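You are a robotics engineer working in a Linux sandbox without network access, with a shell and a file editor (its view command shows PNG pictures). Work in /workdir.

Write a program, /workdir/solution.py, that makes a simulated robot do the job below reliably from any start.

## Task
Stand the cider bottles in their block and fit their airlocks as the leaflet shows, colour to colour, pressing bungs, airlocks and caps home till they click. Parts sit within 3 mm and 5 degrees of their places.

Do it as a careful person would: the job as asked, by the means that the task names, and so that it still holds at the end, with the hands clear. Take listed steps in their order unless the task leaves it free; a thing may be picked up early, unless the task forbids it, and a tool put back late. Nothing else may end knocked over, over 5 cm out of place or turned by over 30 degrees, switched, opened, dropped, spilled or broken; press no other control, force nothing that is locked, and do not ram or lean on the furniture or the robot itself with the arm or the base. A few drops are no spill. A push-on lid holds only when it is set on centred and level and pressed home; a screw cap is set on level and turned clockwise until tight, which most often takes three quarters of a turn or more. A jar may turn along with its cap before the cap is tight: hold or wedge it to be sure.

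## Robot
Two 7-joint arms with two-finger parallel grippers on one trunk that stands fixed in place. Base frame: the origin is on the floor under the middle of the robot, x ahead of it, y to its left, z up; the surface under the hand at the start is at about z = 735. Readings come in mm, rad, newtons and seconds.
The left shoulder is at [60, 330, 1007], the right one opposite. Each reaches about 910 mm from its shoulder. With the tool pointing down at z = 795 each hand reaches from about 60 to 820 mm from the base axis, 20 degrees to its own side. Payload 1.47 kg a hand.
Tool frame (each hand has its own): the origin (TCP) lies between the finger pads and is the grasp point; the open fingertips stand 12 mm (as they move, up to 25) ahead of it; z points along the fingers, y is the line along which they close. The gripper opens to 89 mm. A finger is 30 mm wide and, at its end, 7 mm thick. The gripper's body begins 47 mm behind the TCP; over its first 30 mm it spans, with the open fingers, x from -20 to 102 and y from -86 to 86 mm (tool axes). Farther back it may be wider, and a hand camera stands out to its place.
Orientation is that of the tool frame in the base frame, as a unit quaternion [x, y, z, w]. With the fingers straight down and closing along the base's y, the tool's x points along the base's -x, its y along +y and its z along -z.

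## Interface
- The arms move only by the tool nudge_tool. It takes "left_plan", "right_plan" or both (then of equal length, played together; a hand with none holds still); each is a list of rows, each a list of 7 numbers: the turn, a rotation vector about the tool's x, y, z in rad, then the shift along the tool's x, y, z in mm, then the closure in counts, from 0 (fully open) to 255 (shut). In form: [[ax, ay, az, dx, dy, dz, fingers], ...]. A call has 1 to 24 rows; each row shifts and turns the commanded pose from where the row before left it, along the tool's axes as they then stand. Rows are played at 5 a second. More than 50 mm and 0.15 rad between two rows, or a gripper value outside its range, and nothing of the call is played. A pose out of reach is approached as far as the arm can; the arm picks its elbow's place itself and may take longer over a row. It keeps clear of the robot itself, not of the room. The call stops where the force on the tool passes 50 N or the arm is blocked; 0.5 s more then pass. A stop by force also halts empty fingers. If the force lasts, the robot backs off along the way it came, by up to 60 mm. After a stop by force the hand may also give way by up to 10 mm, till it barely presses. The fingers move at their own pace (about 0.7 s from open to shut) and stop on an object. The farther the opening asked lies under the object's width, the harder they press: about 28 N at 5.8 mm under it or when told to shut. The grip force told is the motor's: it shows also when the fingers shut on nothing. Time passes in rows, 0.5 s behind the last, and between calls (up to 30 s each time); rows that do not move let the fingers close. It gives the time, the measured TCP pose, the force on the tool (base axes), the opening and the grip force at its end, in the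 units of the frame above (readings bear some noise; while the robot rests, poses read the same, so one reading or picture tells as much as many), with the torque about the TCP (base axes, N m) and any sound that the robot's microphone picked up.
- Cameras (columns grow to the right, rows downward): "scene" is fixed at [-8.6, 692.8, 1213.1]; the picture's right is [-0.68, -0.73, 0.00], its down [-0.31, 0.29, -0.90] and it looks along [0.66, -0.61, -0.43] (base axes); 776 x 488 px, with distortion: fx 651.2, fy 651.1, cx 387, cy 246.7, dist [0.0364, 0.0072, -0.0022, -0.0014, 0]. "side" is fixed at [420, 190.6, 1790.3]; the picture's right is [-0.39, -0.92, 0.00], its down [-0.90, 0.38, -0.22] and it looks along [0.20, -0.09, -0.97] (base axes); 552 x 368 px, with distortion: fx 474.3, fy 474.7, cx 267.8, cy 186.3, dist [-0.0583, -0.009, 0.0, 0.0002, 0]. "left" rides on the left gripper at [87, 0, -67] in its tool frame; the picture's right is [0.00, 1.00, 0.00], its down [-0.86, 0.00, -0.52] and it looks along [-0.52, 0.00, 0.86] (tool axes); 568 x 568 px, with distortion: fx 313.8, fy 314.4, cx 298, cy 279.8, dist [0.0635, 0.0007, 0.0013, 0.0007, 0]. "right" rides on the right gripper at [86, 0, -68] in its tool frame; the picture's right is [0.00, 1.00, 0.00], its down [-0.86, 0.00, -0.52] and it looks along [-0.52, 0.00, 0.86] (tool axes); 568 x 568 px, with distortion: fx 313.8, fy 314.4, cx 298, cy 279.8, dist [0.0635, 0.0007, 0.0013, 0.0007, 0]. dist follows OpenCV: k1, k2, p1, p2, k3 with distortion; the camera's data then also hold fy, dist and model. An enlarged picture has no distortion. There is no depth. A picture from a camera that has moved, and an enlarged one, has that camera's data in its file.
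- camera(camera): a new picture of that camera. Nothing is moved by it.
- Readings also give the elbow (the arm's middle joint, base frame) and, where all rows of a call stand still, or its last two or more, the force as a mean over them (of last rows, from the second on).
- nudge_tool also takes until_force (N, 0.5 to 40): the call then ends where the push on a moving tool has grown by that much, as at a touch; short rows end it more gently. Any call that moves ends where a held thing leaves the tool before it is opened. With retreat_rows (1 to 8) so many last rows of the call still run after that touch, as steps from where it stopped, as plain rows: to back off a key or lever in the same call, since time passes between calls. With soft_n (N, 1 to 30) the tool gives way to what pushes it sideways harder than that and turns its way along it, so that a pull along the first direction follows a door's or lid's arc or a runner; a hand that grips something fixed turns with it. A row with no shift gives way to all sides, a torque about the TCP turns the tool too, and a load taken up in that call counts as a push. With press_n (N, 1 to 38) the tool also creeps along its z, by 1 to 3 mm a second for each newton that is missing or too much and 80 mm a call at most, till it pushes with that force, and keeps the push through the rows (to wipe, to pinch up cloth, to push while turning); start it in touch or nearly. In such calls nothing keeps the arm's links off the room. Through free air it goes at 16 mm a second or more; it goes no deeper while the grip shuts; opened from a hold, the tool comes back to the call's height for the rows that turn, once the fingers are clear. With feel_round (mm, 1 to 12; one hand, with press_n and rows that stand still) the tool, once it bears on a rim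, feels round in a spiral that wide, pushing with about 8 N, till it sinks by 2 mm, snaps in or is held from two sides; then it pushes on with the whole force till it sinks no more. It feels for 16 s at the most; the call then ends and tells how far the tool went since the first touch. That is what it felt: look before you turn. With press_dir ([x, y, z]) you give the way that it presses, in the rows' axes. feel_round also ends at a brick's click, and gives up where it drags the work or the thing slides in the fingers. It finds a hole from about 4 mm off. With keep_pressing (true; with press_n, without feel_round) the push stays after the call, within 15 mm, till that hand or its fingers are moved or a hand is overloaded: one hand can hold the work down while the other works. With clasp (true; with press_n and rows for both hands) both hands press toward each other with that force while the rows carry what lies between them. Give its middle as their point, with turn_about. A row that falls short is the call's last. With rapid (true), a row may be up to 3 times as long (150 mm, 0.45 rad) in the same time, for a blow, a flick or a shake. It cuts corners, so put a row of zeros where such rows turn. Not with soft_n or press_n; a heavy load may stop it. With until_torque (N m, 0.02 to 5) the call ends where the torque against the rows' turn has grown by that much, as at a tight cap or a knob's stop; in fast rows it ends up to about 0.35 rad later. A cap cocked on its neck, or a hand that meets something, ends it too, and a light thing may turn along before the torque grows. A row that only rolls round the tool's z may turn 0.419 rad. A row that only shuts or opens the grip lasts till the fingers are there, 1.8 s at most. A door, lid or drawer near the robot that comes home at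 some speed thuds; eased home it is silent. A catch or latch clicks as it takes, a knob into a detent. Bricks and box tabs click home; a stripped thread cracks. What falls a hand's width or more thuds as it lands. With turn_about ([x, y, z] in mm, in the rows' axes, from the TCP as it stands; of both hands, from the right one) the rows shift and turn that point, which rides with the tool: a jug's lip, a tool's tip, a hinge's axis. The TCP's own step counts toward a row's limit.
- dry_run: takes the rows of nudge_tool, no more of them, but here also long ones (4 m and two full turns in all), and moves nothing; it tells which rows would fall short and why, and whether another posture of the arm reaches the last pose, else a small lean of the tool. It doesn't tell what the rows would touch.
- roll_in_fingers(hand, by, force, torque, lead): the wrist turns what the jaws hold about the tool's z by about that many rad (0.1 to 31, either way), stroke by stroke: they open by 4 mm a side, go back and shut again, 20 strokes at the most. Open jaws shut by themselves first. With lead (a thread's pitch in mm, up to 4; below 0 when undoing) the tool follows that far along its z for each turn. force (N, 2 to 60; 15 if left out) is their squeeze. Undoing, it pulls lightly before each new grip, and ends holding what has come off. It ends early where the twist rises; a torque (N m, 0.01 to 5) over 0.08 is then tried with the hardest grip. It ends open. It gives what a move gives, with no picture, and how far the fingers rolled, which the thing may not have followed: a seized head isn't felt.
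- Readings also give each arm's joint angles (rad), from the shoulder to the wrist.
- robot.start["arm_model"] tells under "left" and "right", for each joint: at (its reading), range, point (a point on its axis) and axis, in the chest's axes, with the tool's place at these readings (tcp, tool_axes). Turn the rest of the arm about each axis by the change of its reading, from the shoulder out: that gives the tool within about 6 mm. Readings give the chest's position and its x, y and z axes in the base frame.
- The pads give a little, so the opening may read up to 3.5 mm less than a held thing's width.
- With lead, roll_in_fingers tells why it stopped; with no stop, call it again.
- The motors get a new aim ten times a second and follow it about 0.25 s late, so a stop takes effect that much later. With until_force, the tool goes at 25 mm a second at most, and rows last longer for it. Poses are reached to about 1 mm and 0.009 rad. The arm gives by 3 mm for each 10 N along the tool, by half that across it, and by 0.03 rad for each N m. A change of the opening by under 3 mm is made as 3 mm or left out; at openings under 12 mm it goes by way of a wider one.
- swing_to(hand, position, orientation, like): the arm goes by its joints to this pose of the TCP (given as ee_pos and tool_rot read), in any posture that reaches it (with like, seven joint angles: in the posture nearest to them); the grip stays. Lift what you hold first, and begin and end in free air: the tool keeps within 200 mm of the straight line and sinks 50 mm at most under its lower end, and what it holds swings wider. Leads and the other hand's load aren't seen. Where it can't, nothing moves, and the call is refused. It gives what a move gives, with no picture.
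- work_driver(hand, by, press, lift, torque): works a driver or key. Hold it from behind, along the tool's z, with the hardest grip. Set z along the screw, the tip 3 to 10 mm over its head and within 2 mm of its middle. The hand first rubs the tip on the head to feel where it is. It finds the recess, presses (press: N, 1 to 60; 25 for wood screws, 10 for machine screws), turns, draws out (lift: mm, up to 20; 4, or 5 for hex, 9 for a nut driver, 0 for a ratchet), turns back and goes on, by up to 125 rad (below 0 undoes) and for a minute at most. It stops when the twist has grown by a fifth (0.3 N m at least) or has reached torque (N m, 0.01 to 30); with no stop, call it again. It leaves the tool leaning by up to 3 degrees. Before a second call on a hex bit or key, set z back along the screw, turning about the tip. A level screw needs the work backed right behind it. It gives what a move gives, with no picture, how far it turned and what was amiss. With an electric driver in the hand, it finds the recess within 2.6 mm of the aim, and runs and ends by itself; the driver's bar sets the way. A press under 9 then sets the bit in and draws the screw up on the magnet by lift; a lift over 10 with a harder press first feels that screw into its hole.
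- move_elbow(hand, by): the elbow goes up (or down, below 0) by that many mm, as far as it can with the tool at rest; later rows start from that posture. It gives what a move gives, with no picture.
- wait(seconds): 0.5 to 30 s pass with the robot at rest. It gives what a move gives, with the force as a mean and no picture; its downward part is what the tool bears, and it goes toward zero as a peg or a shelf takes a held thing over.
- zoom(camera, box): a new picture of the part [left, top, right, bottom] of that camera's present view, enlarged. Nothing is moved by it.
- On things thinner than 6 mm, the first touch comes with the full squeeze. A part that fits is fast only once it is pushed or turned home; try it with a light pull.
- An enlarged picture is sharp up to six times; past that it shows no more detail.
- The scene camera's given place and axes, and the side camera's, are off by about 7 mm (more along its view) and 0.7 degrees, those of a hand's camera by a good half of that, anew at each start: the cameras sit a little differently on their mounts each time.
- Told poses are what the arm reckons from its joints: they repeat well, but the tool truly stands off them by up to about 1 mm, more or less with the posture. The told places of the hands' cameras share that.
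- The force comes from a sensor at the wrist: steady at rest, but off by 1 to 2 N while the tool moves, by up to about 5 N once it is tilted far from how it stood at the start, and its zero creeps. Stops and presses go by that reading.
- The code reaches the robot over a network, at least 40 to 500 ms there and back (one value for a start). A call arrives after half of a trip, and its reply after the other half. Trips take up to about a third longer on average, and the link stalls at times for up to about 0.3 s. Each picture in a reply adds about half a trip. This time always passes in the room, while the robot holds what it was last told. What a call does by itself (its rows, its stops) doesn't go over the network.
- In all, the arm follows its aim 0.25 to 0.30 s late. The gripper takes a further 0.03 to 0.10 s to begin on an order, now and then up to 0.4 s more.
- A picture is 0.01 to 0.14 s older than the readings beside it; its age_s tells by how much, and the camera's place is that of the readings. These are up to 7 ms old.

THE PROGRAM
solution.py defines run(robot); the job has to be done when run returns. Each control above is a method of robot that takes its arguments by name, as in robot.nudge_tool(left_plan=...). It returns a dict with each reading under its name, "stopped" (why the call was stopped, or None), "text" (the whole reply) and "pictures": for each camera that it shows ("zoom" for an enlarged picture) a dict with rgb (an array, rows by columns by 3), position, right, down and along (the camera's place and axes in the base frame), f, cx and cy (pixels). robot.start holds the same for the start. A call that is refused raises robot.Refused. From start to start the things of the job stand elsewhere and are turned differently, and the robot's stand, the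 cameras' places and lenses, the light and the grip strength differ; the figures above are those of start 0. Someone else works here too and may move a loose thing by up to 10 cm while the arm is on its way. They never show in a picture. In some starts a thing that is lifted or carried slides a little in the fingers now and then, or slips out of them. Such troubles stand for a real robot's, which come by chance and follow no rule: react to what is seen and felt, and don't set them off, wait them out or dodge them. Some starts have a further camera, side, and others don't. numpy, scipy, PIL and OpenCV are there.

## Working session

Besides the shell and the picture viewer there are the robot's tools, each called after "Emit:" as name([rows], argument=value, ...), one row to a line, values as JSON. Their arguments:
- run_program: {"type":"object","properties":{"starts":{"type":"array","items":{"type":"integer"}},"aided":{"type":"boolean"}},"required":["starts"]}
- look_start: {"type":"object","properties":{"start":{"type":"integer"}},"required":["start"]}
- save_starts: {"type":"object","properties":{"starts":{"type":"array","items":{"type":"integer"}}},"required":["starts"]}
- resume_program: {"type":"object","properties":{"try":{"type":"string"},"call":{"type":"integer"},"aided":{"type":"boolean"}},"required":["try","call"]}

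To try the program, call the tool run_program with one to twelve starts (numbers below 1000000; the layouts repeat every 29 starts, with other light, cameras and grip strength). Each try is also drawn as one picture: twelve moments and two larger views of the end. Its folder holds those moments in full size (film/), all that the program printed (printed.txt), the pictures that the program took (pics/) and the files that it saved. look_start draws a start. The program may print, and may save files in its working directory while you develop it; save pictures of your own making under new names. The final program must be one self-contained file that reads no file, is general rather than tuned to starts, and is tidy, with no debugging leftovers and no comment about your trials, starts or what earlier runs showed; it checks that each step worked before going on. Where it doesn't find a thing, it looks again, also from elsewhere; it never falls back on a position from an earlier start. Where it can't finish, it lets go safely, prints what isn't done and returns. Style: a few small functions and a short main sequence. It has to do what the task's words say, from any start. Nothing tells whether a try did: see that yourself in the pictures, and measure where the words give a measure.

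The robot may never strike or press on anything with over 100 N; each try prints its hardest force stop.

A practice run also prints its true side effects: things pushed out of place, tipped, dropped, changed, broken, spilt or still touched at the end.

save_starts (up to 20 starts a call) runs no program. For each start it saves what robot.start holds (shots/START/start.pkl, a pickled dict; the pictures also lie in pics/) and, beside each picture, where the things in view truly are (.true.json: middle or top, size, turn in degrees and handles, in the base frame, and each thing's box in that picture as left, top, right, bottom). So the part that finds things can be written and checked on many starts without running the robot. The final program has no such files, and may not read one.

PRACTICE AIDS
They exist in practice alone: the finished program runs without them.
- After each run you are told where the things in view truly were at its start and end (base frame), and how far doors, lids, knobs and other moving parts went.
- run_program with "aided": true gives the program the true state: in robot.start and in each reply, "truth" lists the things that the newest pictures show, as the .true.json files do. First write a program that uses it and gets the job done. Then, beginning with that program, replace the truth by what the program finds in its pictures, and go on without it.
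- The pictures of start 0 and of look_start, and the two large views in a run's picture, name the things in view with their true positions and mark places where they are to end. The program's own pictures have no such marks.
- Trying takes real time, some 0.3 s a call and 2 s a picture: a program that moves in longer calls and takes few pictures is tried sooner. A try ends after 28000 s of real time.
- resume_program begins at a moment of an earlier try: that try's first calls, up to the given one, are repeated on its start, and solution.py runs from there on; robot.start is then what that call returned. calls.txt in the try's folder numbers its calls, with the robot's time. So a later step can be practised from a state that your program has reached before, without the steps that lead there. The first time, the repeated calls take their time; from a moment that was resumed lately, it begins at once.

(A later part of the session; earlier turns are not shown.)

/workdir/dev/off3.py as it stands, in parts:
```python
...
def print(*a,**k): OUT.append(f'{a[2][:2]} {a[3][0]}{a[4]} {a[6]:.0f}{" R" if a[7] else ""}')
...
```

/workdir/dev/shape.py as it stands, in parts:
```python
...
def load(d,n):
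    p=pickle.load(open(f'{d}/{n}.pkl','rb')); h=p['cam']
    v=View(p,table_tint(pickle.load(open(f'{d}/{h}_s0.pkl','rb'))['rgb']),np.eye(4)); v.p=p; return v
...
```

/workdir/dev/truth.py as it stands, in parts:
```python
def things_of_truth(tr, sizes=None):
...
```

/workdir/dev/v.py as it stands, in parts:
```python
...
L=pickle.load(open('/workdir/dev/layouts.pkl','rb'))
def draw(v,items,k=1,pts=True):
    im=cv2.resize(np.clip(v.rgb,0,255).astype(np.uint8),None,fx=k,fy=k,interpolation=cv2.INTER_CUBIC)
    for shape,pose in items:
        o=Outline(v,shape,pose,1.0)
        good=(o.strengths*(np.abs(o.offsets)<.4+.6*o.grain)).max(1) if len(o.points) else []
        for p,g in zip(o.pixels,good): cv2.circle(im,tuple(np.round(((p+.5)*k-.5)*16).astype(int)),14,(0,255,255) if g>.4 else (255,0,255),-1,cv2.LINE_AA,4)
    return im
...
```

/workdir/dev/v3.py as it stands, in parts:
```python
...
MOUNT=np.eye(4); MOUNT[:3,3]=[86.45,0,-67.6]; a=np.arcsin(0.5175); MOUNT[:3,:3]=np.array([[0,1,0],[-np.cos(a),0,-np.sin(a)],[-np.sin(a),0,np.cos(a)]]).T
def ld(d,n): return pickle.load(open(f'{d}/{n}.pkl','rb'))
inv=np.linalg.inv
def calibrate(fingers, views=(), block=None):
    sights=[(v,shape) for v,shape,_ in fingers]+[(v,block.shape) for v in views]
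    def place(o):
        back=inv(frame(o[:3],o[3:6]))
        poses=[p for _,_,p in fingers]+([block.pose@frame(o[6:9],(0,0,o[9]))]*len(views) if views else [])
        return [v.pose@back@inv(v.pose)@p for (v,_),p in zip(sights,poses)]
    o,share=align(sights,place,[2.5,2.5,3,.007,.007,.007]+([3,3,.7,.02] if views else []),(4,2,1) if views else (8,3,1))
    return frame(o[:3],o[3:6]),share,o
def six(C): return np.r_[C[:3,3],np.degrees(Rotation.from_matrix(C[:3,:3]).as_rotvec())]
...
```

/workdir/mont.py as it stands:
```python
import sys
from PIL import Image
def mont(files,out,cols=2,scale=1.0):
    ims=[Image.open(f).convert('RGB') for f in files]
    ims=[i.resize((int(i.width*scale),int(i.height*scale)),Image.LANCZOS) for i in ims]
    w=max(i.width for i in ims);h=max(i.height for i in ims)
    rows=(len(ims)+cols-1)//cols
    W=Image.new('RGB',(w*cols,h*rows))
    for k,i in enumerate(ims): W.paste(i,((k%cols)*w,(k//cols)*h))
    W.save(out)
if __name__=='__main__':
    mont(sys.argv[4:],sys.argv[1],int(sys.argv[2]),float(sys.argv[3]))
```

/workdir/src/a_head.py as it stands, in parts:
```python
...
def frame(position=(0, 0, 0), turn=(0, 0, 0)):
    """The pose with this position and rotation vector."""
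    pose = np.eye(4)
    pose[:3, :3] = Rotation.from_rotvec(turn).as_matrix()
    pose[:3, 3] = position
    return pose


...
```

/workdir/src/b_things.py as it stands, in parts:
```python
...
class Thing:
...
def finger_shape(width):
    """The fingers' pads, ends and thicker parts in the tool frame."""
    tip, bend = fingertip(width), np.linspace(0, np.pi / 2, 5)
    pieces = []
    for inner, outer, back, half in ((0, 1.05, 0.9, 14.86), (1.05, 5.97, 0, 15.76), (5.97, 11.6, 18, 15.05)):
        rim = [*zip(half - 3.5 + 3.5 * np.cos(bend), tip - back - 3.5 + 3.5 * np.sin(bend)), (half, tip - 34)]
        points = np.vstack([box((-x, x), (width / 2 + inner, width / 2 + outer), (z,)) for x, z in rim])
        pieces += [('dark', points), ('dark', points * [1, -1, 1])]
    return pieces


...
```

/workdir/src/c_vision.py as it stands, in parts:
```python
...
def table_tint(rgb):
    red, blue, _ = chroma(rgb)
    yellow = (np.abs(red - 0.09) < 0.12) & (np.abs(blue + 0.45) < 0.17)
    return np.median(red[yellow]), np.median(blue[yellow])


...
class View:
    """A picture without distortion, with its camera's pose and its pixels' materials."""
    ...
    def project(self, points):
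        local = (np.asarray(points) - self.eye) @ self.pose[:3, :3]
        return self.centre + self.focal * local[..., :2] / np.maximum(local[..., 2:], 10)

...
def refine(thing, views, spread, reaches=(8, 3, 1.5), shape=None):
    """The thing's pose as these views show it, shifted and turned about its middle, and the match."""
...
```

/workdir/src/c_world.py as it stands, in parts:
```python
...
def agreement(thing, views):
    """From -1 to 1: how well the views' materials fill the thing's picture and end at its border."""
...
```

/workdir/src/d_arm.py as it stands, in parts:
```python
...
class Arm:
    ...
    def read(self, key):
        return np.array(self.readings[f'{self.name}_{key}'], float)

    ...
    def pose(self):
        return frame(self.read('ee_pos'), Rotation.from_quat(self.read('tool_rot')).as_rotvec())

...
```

View /workdir/m.png

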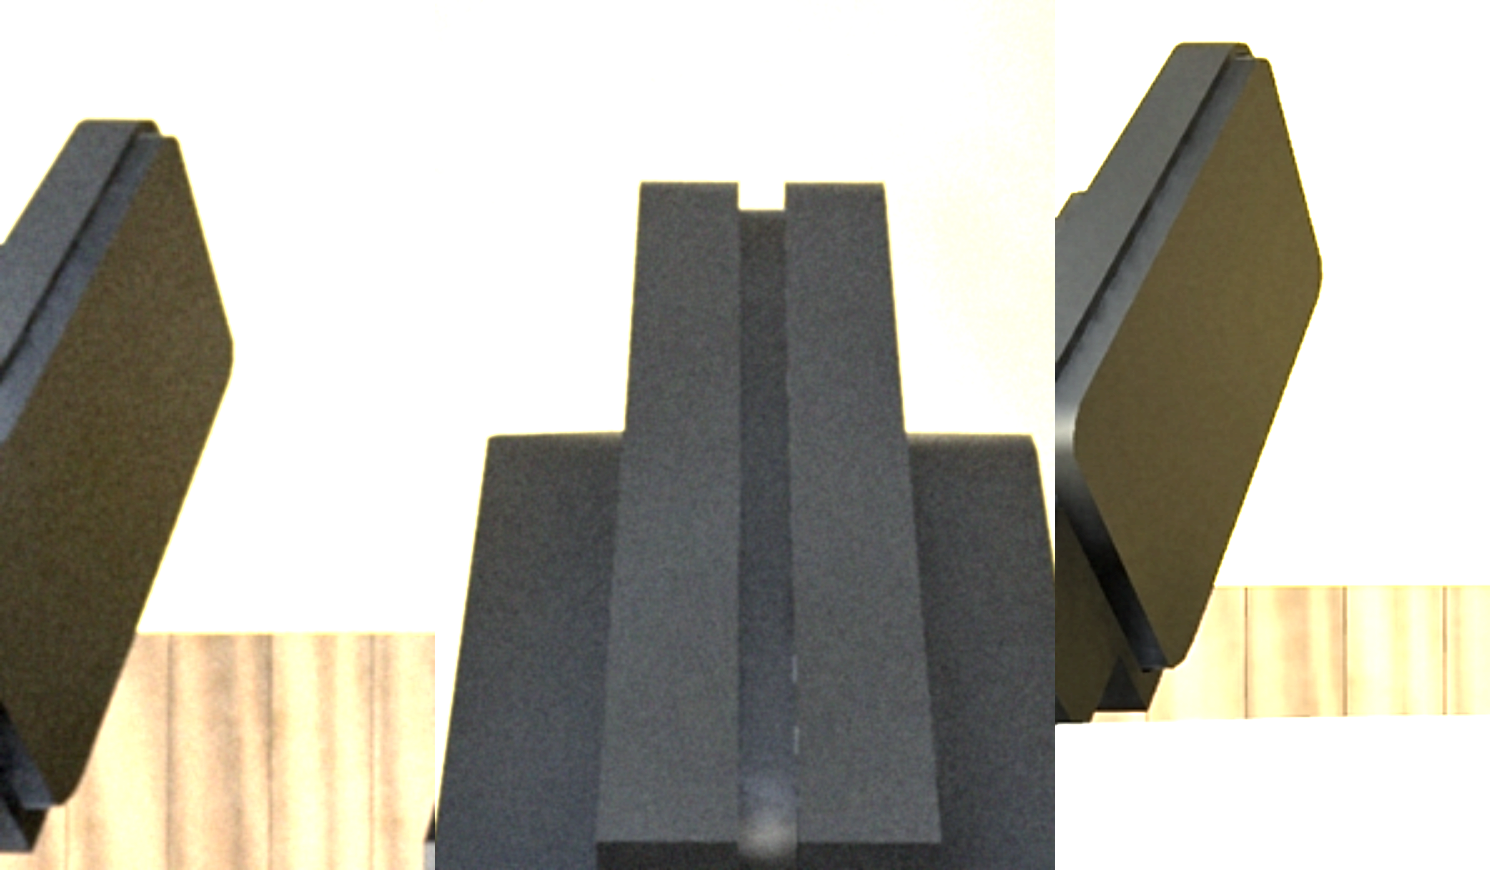

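```bash
cd /workdir; export OMP_NUM_THREADS=1; python3 - <<'E'
p='src/b_things.py'; s=open(p).read()
s=s.replace("""    for inner, outer, back, half in ((0, 1.05, 0.9, 14.86), (1.05, 5.97, 0, 15.76), (5.97, 11.6, 18, 15.05)):
        rim = [*zip(half - 3.5 + 3.5 * np.cos(bend), tip - back - 3.5 + 3.5 * np.sin(bend)), (half, tip - 34)]
""","""    for inner, outer, back, half, corner in ((0, 1.05, 0.9, 14.86, 3.5), (1.05, 5.97, 0, 15.76, 3.5),
                                             (5.97, 11.6, 18, 15.05, 0.4)):
        rim = [*zip(half + corner * (np.cos(bend) - 1), tip - back + corner * (np.sin(bend) - 1)), (half, tip - 34)]
""")
open(p,'w').write(s)
E
sed -i 's/\[2.5,2.5,3,.007/[4,4,4,.007/; s/else (8,3,1))/else (12,5,2,1))/' dev/v3.py; python3 dev/v3.py
cat > dev/v5.py <<'E'
exec(open('/workdir/dev/v3.py').read().split("if __name__")[0])
cal=pickle.load(open('dev/cal2.pkl','rb')); E={k:[] for k in'fsb'}
for s in (0,3,13,28):
    d=f'runs/006_start{s}'; T=things_of_truth(L[s])
    for f in sorted(glob.glob(f'{d}/*_p*.pkl')):
        p=pickle.load(open(f,'rb')); h=p['cam']; tint=table_tint(ld(d,h+'_s0')['rgb']); line=''
        for k in 'fsb':
            v=View(p,tint,cal[s,h,k]); t=min(T,key=lambda t:np.linalg.norm(v.project(t.middle)-284))
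            P,sh=refine(t,[v],(3,3,0,0,0,0 if abs(t.pose[2,2])>.9 else .1)); n=Thing(t.kind,t.colour,P); e=(n.middle-t.middle)[:2]
            line+=f' {e} {sh:.2f} a{agreement(n,[v]):.2f}'
            if np.hypot(*e)<4: E[k].append(e)
        print(s,h[0],t,line)
for k in E: print(k,len(E[k]),np.mean(E[k],0),np.std(E[k],0))
E
python3 dev/v5.py
```

```text
0 left fingers [-1.07  4.51 -2.47 -0.11 -0.16  0.09] 0.42
     s? 4 [-1.23  5.42 -4.28 -0.08 -0.05  0.2 ] 0.57 [ 0.14 -0.17 -1.11]
     b? 3 [-1.32  6.01 -5.38 -0.11  0.    0.21] 0.56 [-0.86 -0.81 -0.62]
0 right fingers [ 0.74  0.73  0.91 -0.17 -0.26  0.06] 0.48
     s? 4 [ 1.37  0.41  0.75 -0.37 -0.63 -0.01] 0.54 [-0.91 -0.09 -0.49]
     b? 1 [ 0.92  1.16  0.11  0.04 -0.38 -0.03] 0.55 [ 0.18  2.27 -0.98]
3 left fingers [ 1.59 -1.26  3.95  0.    0.23 -0.09] 0.52
     s? 4 [ 1.66 -1.6   3.88 -0.2   0.2  -0.08] 0.51 [-2.12  0.08 -1.4 ]
     b? 1 [ 1.72 -0.98  3.87  0.16  0.15 -0.08] 0.59 [ 0.36 -1.06 -0.27]
3 right fingers [-0.09  4.83 -0.64 -0.19  0.1   0.53] 0.51
     s? 4 [-0.24  5.19 -1.38  0.02  0.25  0.73] 0.58 [-0.    1.69 -0.63]
     b? 3 [-0.44  5.05 -1.14 -0.04  0.34  0.66] 0.59 [-0.68  1.37 -0.57]
13 left fingers [-0.98 -0.37  2.31 -0.08  0.03 -0.32] 0.54
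     s? 4 [-1.37  0.26  1.34  0.33  0.19 -0.48] 0.49 [-0.19  1.07 -0.08]
     b? 3 [-1.3   0.23  1.35  0.3   0.18 -0.39] 0.56 [-0.74  1.23 -1.12]
13 right fingers [-1.45 -3.2   0.95  0.1  -0.1   0.06] 0.52
     s? 4 [-1.03 -3.39  0.96  0.02 -0.3   0.15] 0.57 [2.21 0.88 0.34]
     b? 3 [-1.88 -3.8   0.56 -0.14  0.17  0.25] 0.63 [-0.4   0.67 -1.24]
28 left fingers [ 5.83 -1.29  6.22  0.12  0.07 -0.05] 0.47
     s? 4 [ 5.67 -0.86  5.93  0.38  0.17 -0.06] 0.57 [ 0.72 -0.55 -0.55]
     b? 3 [ 5.67 -1.    5.43  0.39  0.19 -0.13] 0.59 [ 1.13 -0.2  -0.97]
28 right fingers [ 3.48 -0.18 -5.03 -0.17  0.38 -0.09] 0.49
     s? 4 [ 3.46  0.49 -6.    0.24  0.42 -0.17] 0.54 [-2.23 -0.04  0.3 ]
     b? 3 [ 3.21  0.52 -5.95  0.22  0.57 -0.06] 0.52 [-0.82 -0.43  0.53]
0 l red bottle  [-0.66  1.29] 0.34 a0.58 [-1.26  1.18] 0.37 a0.59 [-1.88  1.31] 0.39 a0.60
0 l float  [0.89 1.18] 0.44 a0.85 [-0.02  0.49] 0.44 a0.87 [-0.89  0.09] 0.43 a0.89
0 l red bung  [0.46 1.29] 0.87 a0.89 [-0.33  0.91] 0.89 a0.91 [-1.09  0.77] 0.87 a0.92
0 l red airlock  [1.06 1.37] 0.44 a0.83 [-0.05  0.97] 0.52 a0.83 [-0.86  0.74] 0.57 a0.84
0 l red cap  [1.77 1.77] 0.79 a0.95 [0.95 1.5 ] 0.77 a0.96 [0.29 1.56] 0.75 a0.97
0 r green cap  [1.29 0.07] 0.72 a0.96 [-0.6  0.9] 0.70 a0.97 [1.81 1.13] 0.73 a0.96
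0 r green bottle  [ 2.01 -1.98] 0.38 a0.69 [ 0.95 -0.76] 0.42 a0.70 [ 2.64 -1.33] 0.37 a0.70
0 r green bung  [ 2.15 -0.85] 0.90 a0.98 [0.86 0.57] 0.90 a0.98 [ 2.99 -0.16] 0.91 a0.98
0 r green airlock  [ 1.55 -0.37] 0.64 a0.93 [-0.02  0.79] 0.66 a0.94 [2.17 0.49] 0.64 a0.93
3 l red bottle  [-1.28  1.03] 0.35 a0.79 [-2.    1.33] 0.32 a0.79 [-0.69  1.15] 0.36 a0.79
3 l green bottle  [-0.44 -1.45] 0.43 a0.83 [-1.22 -0.99] 0.44 a0.83 [ 0.27 -1.41] 0.42 a0.84
3 l float  [-0.87  1.64] 0.52 a0.95 [-1.78  2.17] 0.51 a0.96 [-0.    1.62] 0.52 a0.96
3 l red bung  [-1.13  4.78] 0.20 a0.75 [-2.2   4.93] 0.20 a0.75 [-0.28  5.  ] 0.20 a0.75
3 l red airlock  [-2.13  1.14] 0.65 a0.96 [-2.94  1.77] 0.63 a0.96 [-1.28  1.01] 0.65 a0.95
3 l red cap  [-0.26  1.69] 0.65 a0.96 [-1.01  2.39] 0.63 a0.95 [0.57 1.54] 0.67 a0.96
3 r float  [-2.14  0.94] 0.52 a0.93 [-0.88  0.68] 0.52 a0.94 [-0.96  0.26] 0.52 a0.94
3 r green bung  [-1.55  1.02] 0.88 a0.99 [-0.41  0.44] 0.87 a0.99 [-0.61  0.06] 0.88 a0.99
3 r green airlock  [-1.45  1.67] 0.77 a0.98 [-0.22  1.25] 0.77 a0.98 [-0.37  0.85] 0.77 a0.98
13 l red bottle  [-2.73  0.18] 0.39 a0.77 [-1.42 -0.84] 0.39 a0.77 [-1.53 -0.79] 0.38 a0.77
13 l green cap  [-4.17  0.87] 0.67 a0.96 [-2.8  -0.47] 0.66 a0.97 [-2.93 -0.45] 0.66 a0.97
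13 l float  [-2.85  0.04] 0.51 a0.98 [-0.92 -0.99] 0.52 a0.99 [-1.09 -0.96] 0.52 a0.98
13 l float  [-3.06  0.72] 0.59 a0.98 [-1.46 -0.56] 0.51 a1.00 [-1.61 -0.51] 0.52 a1.00
13 l red bung  [-2.86 -0.89] 0.84 a0.97 [-0.67 -0.95] 0.86 a0.97 [-0.83 -0.99] 0.86 a0.97
13 l red airlock  [-2.75 -0.07] 0.61 a0.94 [-1.33 -1.16] 0.63 a0.95 [-1.47 -1.12] 0.62 a0.95
13 r green bottle  [-0.94  1.2 ] 0.42 a0.65 [-1.39  1.67] 0.40 a0.65 [-1.2   0.08] 0.39 a0.66
13 r green airlock  [-1.71  2.45] 0.66 a-0.10 [-2.01  2.93] 0.65 a-0.11 [-2.08  1.54] 0.63 a-0.12
28 l red bottle  [-1.26  0.19] 0.39 a0.75 [-0.64 -0.53] 0.43 a0.75 [-0.52 -0.77] 0.44 a0.75
28 l red bung  [-0.98 -0.43] 0.54 a0.94 [ 0.18 -0.96] 0.55 a0.94 [ 0.37 -1.14] 0.54 a0.95
28 l red airlock  [-0.69 -1.05] 0.71 a0.95 [ 0.31 -1.38] 0.72 a0.96 [ 0.5  -1.52] 0.73 a0.96
28 l red cap  [-1.06 -0.23] 0.68 a0.95 [ 0.07 -0.95] 0.70 a0.94 [ 0.27 -1.19] 0.69 a0.95
28 r green cap  [-1.8   0.98] 0.55 a0.99 [0.04 0.91] 0.55 a1.00 [-0.06  0.27] 0.56 a0.99
28 r float  [-3.39  0.25] 0.55 a0.99 [-1.42  1.07] 0.54 a0.99 [-1.25  0.38] 0.54 a0.99
28 r green bottle  [-1.31  1.39] 0.40 a0.80 [0.22 1.43] 0.37 a0.81 [0.21 0.77] 0.37 a0.81
28 r float  [-3.48  1.6 ] 0.47 a0.93 [-1.35  1.66] 0.46 a0.93 [-1.44  1.  ] 0.45 a0.93
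28 r green bung  [-2.74  0.44] 0.82 a1.00 [-0.67  0.86] 0.84 a1.00 [-0.65  0.18] 0.84 a1.00
28 r green airlock  [-2.39  1.57] 0.77 a0.99 [-0.26  1.38] 0.77 a0.99 [-0.44  0.73] 0.77 a0.99
f 34 [-1.05  0.58] [1.61 1.03]
s 35 [-0.73  0.53] [0.95 1.14]
b 35 [-0.39  0.15] [1.28 0.96]
```

```bash
cd /workdir; export OMP_NUM_THREADS=1; cat > dev/v6.py <<'E'
exec(open('/workdir/dev/v3.py').read().split("if __name__")[0])
cal=pickle.load(open('dev/cal2.pkl','rb')); ims=[]
PAL=np.array([(200,200,80),(150,90,40),(255,160,0),(255,255,255),(0,160,0),(255,0,0),(0,0,0),(0,0,255),(90,0,90)],np.uint8)
for s,want in ((13,'green airlock'),(3,'red bung'),(3,'red bottle'),(0,'float')):
    d=f'runs/006_start{s}'; T=things_of_truth(L[s])
    for f in sorted(glob.glob(f'{d}/*_p*.pkl')):
        p=pickle.load(open(f,'rb')); h=p['cam']; tint=table_tint(ld(d,h+'_s0')['rgb'])
        v=View(p,tint,cal[s,h,'s']); t=min(T,key=lambda t:np.linalg.norm(v.project(t.middle)-284))
        if str(t)==want:
            P,sh=refine(t,[v],(3,3,0,0,0,0 if abs(t.pose[2,2])>.9 else .1))
            ims.append(np.vstack([draw(v,[(t.shape,P)]),PAL[v.labels]])); break
Image.fromarray(np.hstack(ims)).resize((1700,850)).save('m.png')
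E
python3 dev/v6.py
```

```text
(no output)
```

View /workdir/m.png

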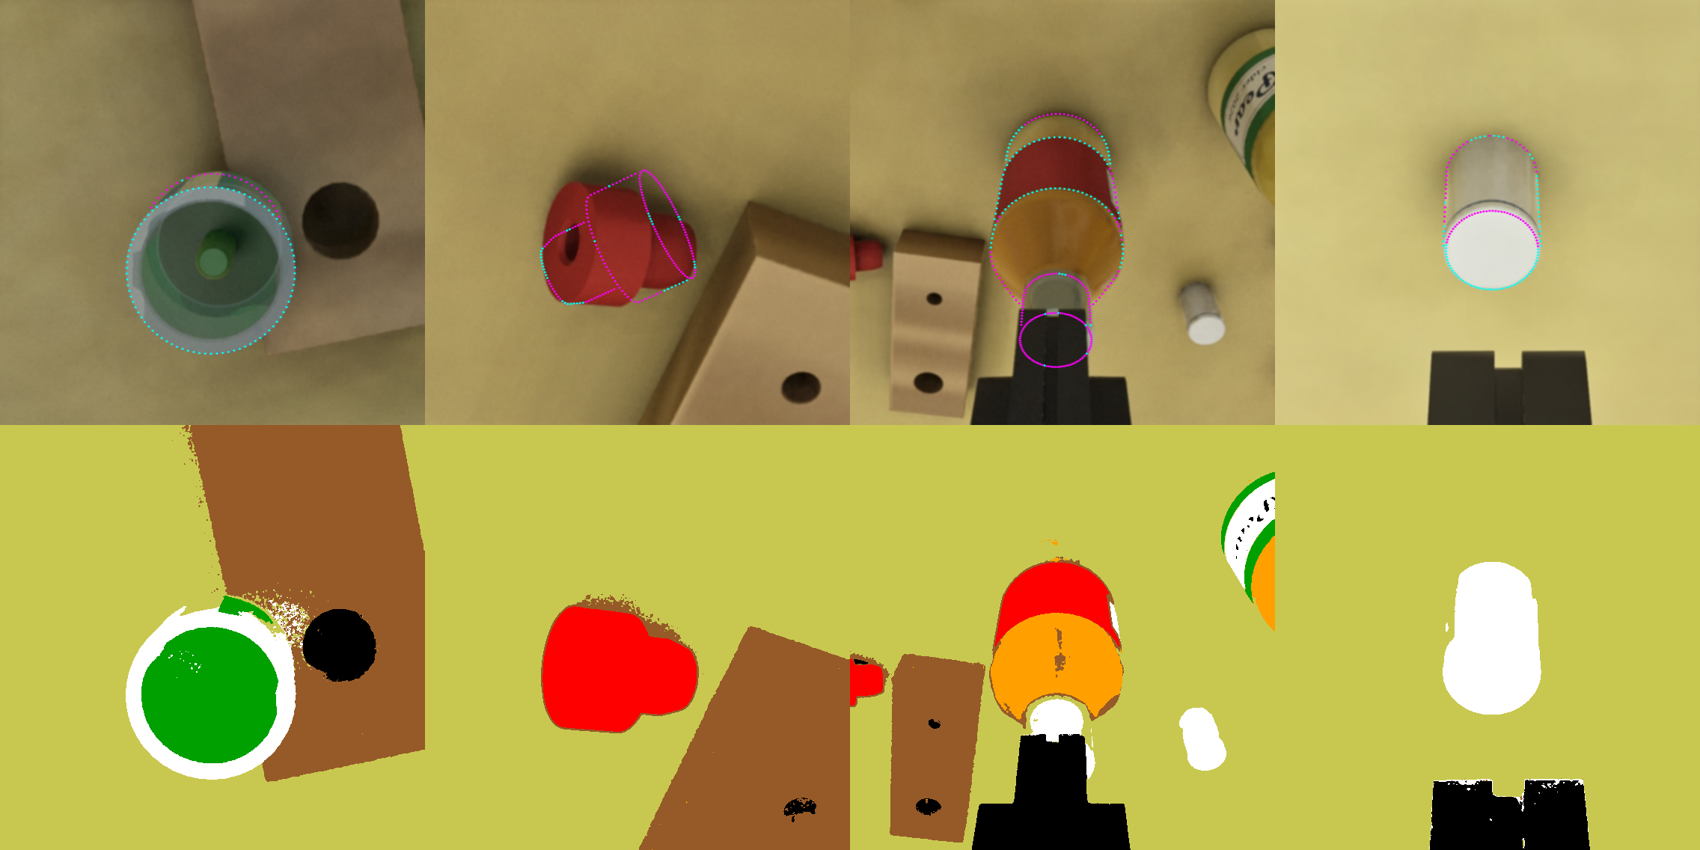

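```bash
cd /workdir; export OMP_NUM_THREADS=1; python3 - <<'E'
exec(open('/workdir/dev/v3.py').read().split("if __name__")[0])
M=[]
for s in range(29):
    st=pickle.load(open(f'shots/{s}/start.pkl','rb'))
    for h in('left','right'):
        T=frame(st[h+'_ee_pos'],Rotation.from_quat(st[h+'_tool_rot']).as_rotvec()); v=View(st['pictures'][h],(0,0),np.eye(4))
        M.append(np.r_[six(inv(MOUNT)@inv(T)@v.told),v.focal,v.centre])
M=np.array(M); print(M.mean(0),M.std(0),M.min(0),M.max(0),sep='\n'); print(st['left_tool_rot'],st['left_ee_pos'],{k:v for k,v in st['pictures']['left'].items() if k!='rgb'})
E
ls *.png dev/*.png 2>/dev/null; ls runs/00[345]_start0 runs/003_start0/pics | head -60; grep -o '"place[^}]*}' shots/0/pics/*.true.json | head -3
```

```text
[ -0.09  -0.16  -0.05   0.05  -0.     0.   313.8  314.4  298.   279.8 ]
[0.45 0.56 0.32 0.06 0.06 0.06 0.   0.   0.   0.  ]
[ -1.21  -2.38  -0.8   -0.09  -0.14  -0.12 313.8  314.4  298.   279.8 ]
[  0.91   0.91   0.56   0.22   0.1    0.1  313.8  314.4  298.   279.8 ]
[0.0, 1.0, 0.0, 0.0] [434.5, 159.5, 1040.1] {'position': array([ 348.5,  159.3, 1107.8]), 'right': array([ 0.,  1., -0.]), 'down': array([0.86, 0.  , 0.52]), 'along': array([ 0.52, -0.  , -0.86]), 'f': 313.8, 'cx': 298.0, 'cy': 279.8, 'fy': 314.4, 'dist': array([0.06, 0.  , 0.  , 0.  , 0.  ]), 'model': 'radial', 'age_s': 0.053}
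m.png
m2.png
m_side0.png
m_side1.png
runs/003_start0:
calls.txt
film
film.png
pics
printed.txt
solution.py
z0_zoom.png
z1_zoom.png
z2_zoom.png
z3_zoom.png
z4_zoom.png
z5_zoom.png
z6_zoom.png
z7_zoom.png
z8_zoom.png
z9_zoom.png

runs/003_start0/pics:
000_left.json
000_left.png
000_right.json
000_right.png
000_scene.json
000_scene.png
000_side.json
000_side.png
001_zoom.json
001_zoom.png
002_zoom.json
002_zoom.png
003_zoom.json
003_zoom.png
004_zoom.json
004_zoom.png
005_zoom.json
005_zoom.png
006_zoom.json
006_zoom.png
007_zoom.json
007_zoom.png
008_zoom.json
008_zoom.png
009_zoom.json
009_zoom.png
010_zoom.json
010_zoom.png
011_left.json
011_left.png

runs/004_start0:
air.pkl
air.png
airz.pkl
airz.png
bottle.pkl
bottle.png
bottlez.pkl
bottlez.png
bung.pkl
```

```bash
cd /workdir; python3 dev/mont.py m.png 3 0.7 runs/003_start0/z[1-6]_zoom.png
```

```text
python3.13: can't open file '/workdir/dev/mont.py': [Errno 2] No such file or directory
```

View /workdir/m.png

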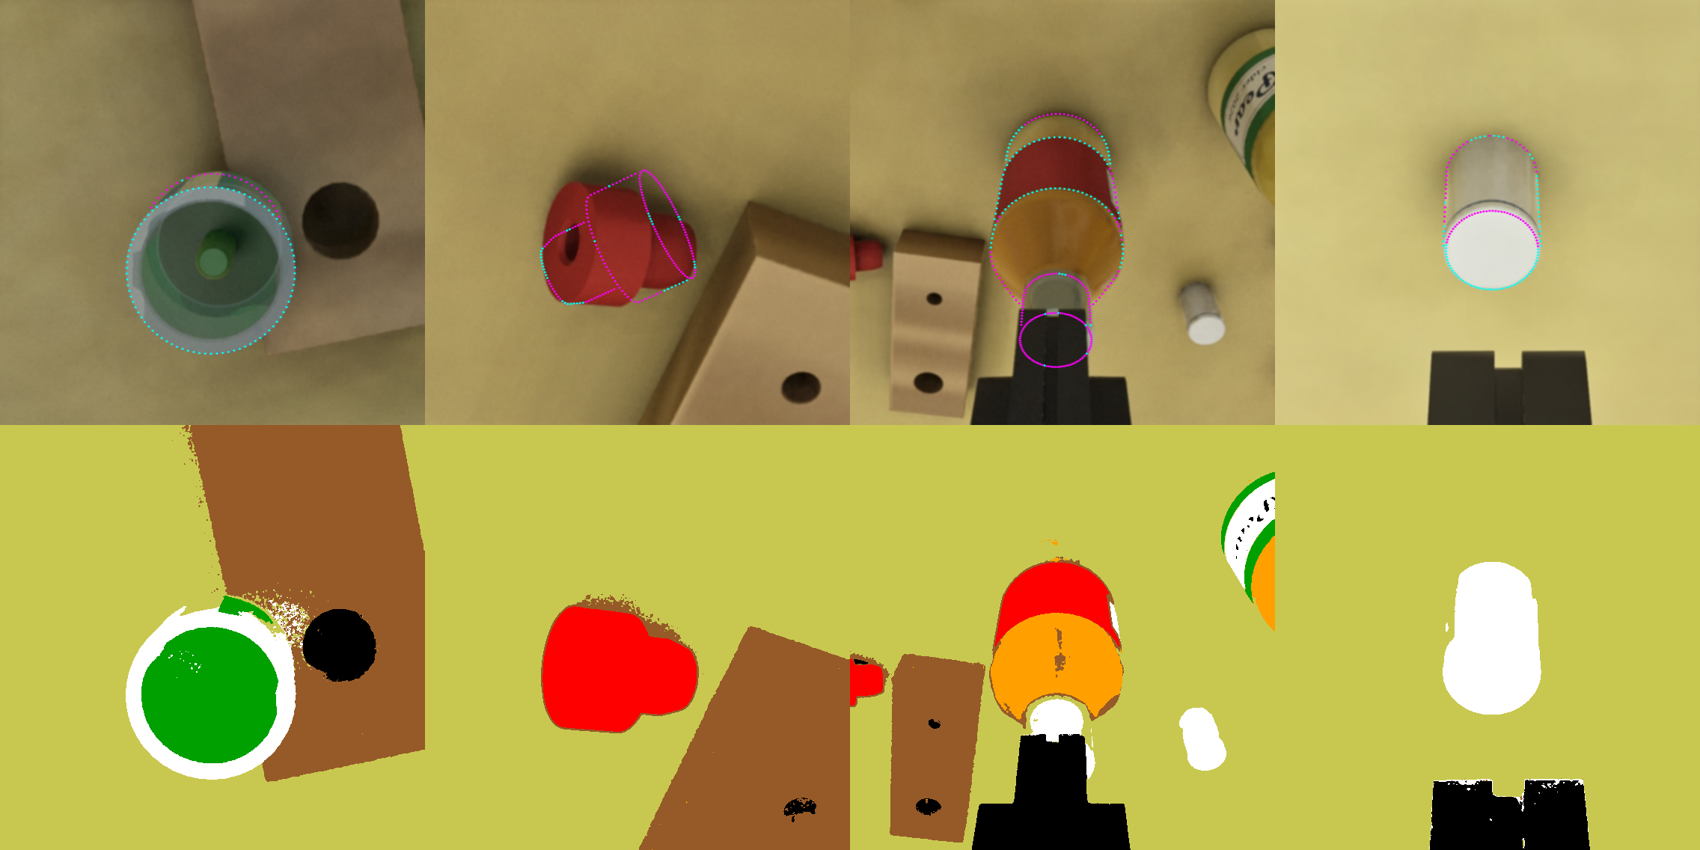

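```bash
cd /workdir; ls; python3 mont.py m.png 3 0.7 runs/003_start0/z[1-6]_zoom.png
```

```text
__pycache__
dev
m.png
m2.png
m_side0.png
m_side1.png
mont.py
pics
runs
shots
solution.py
src
start0
tab.py
tab.txt
```

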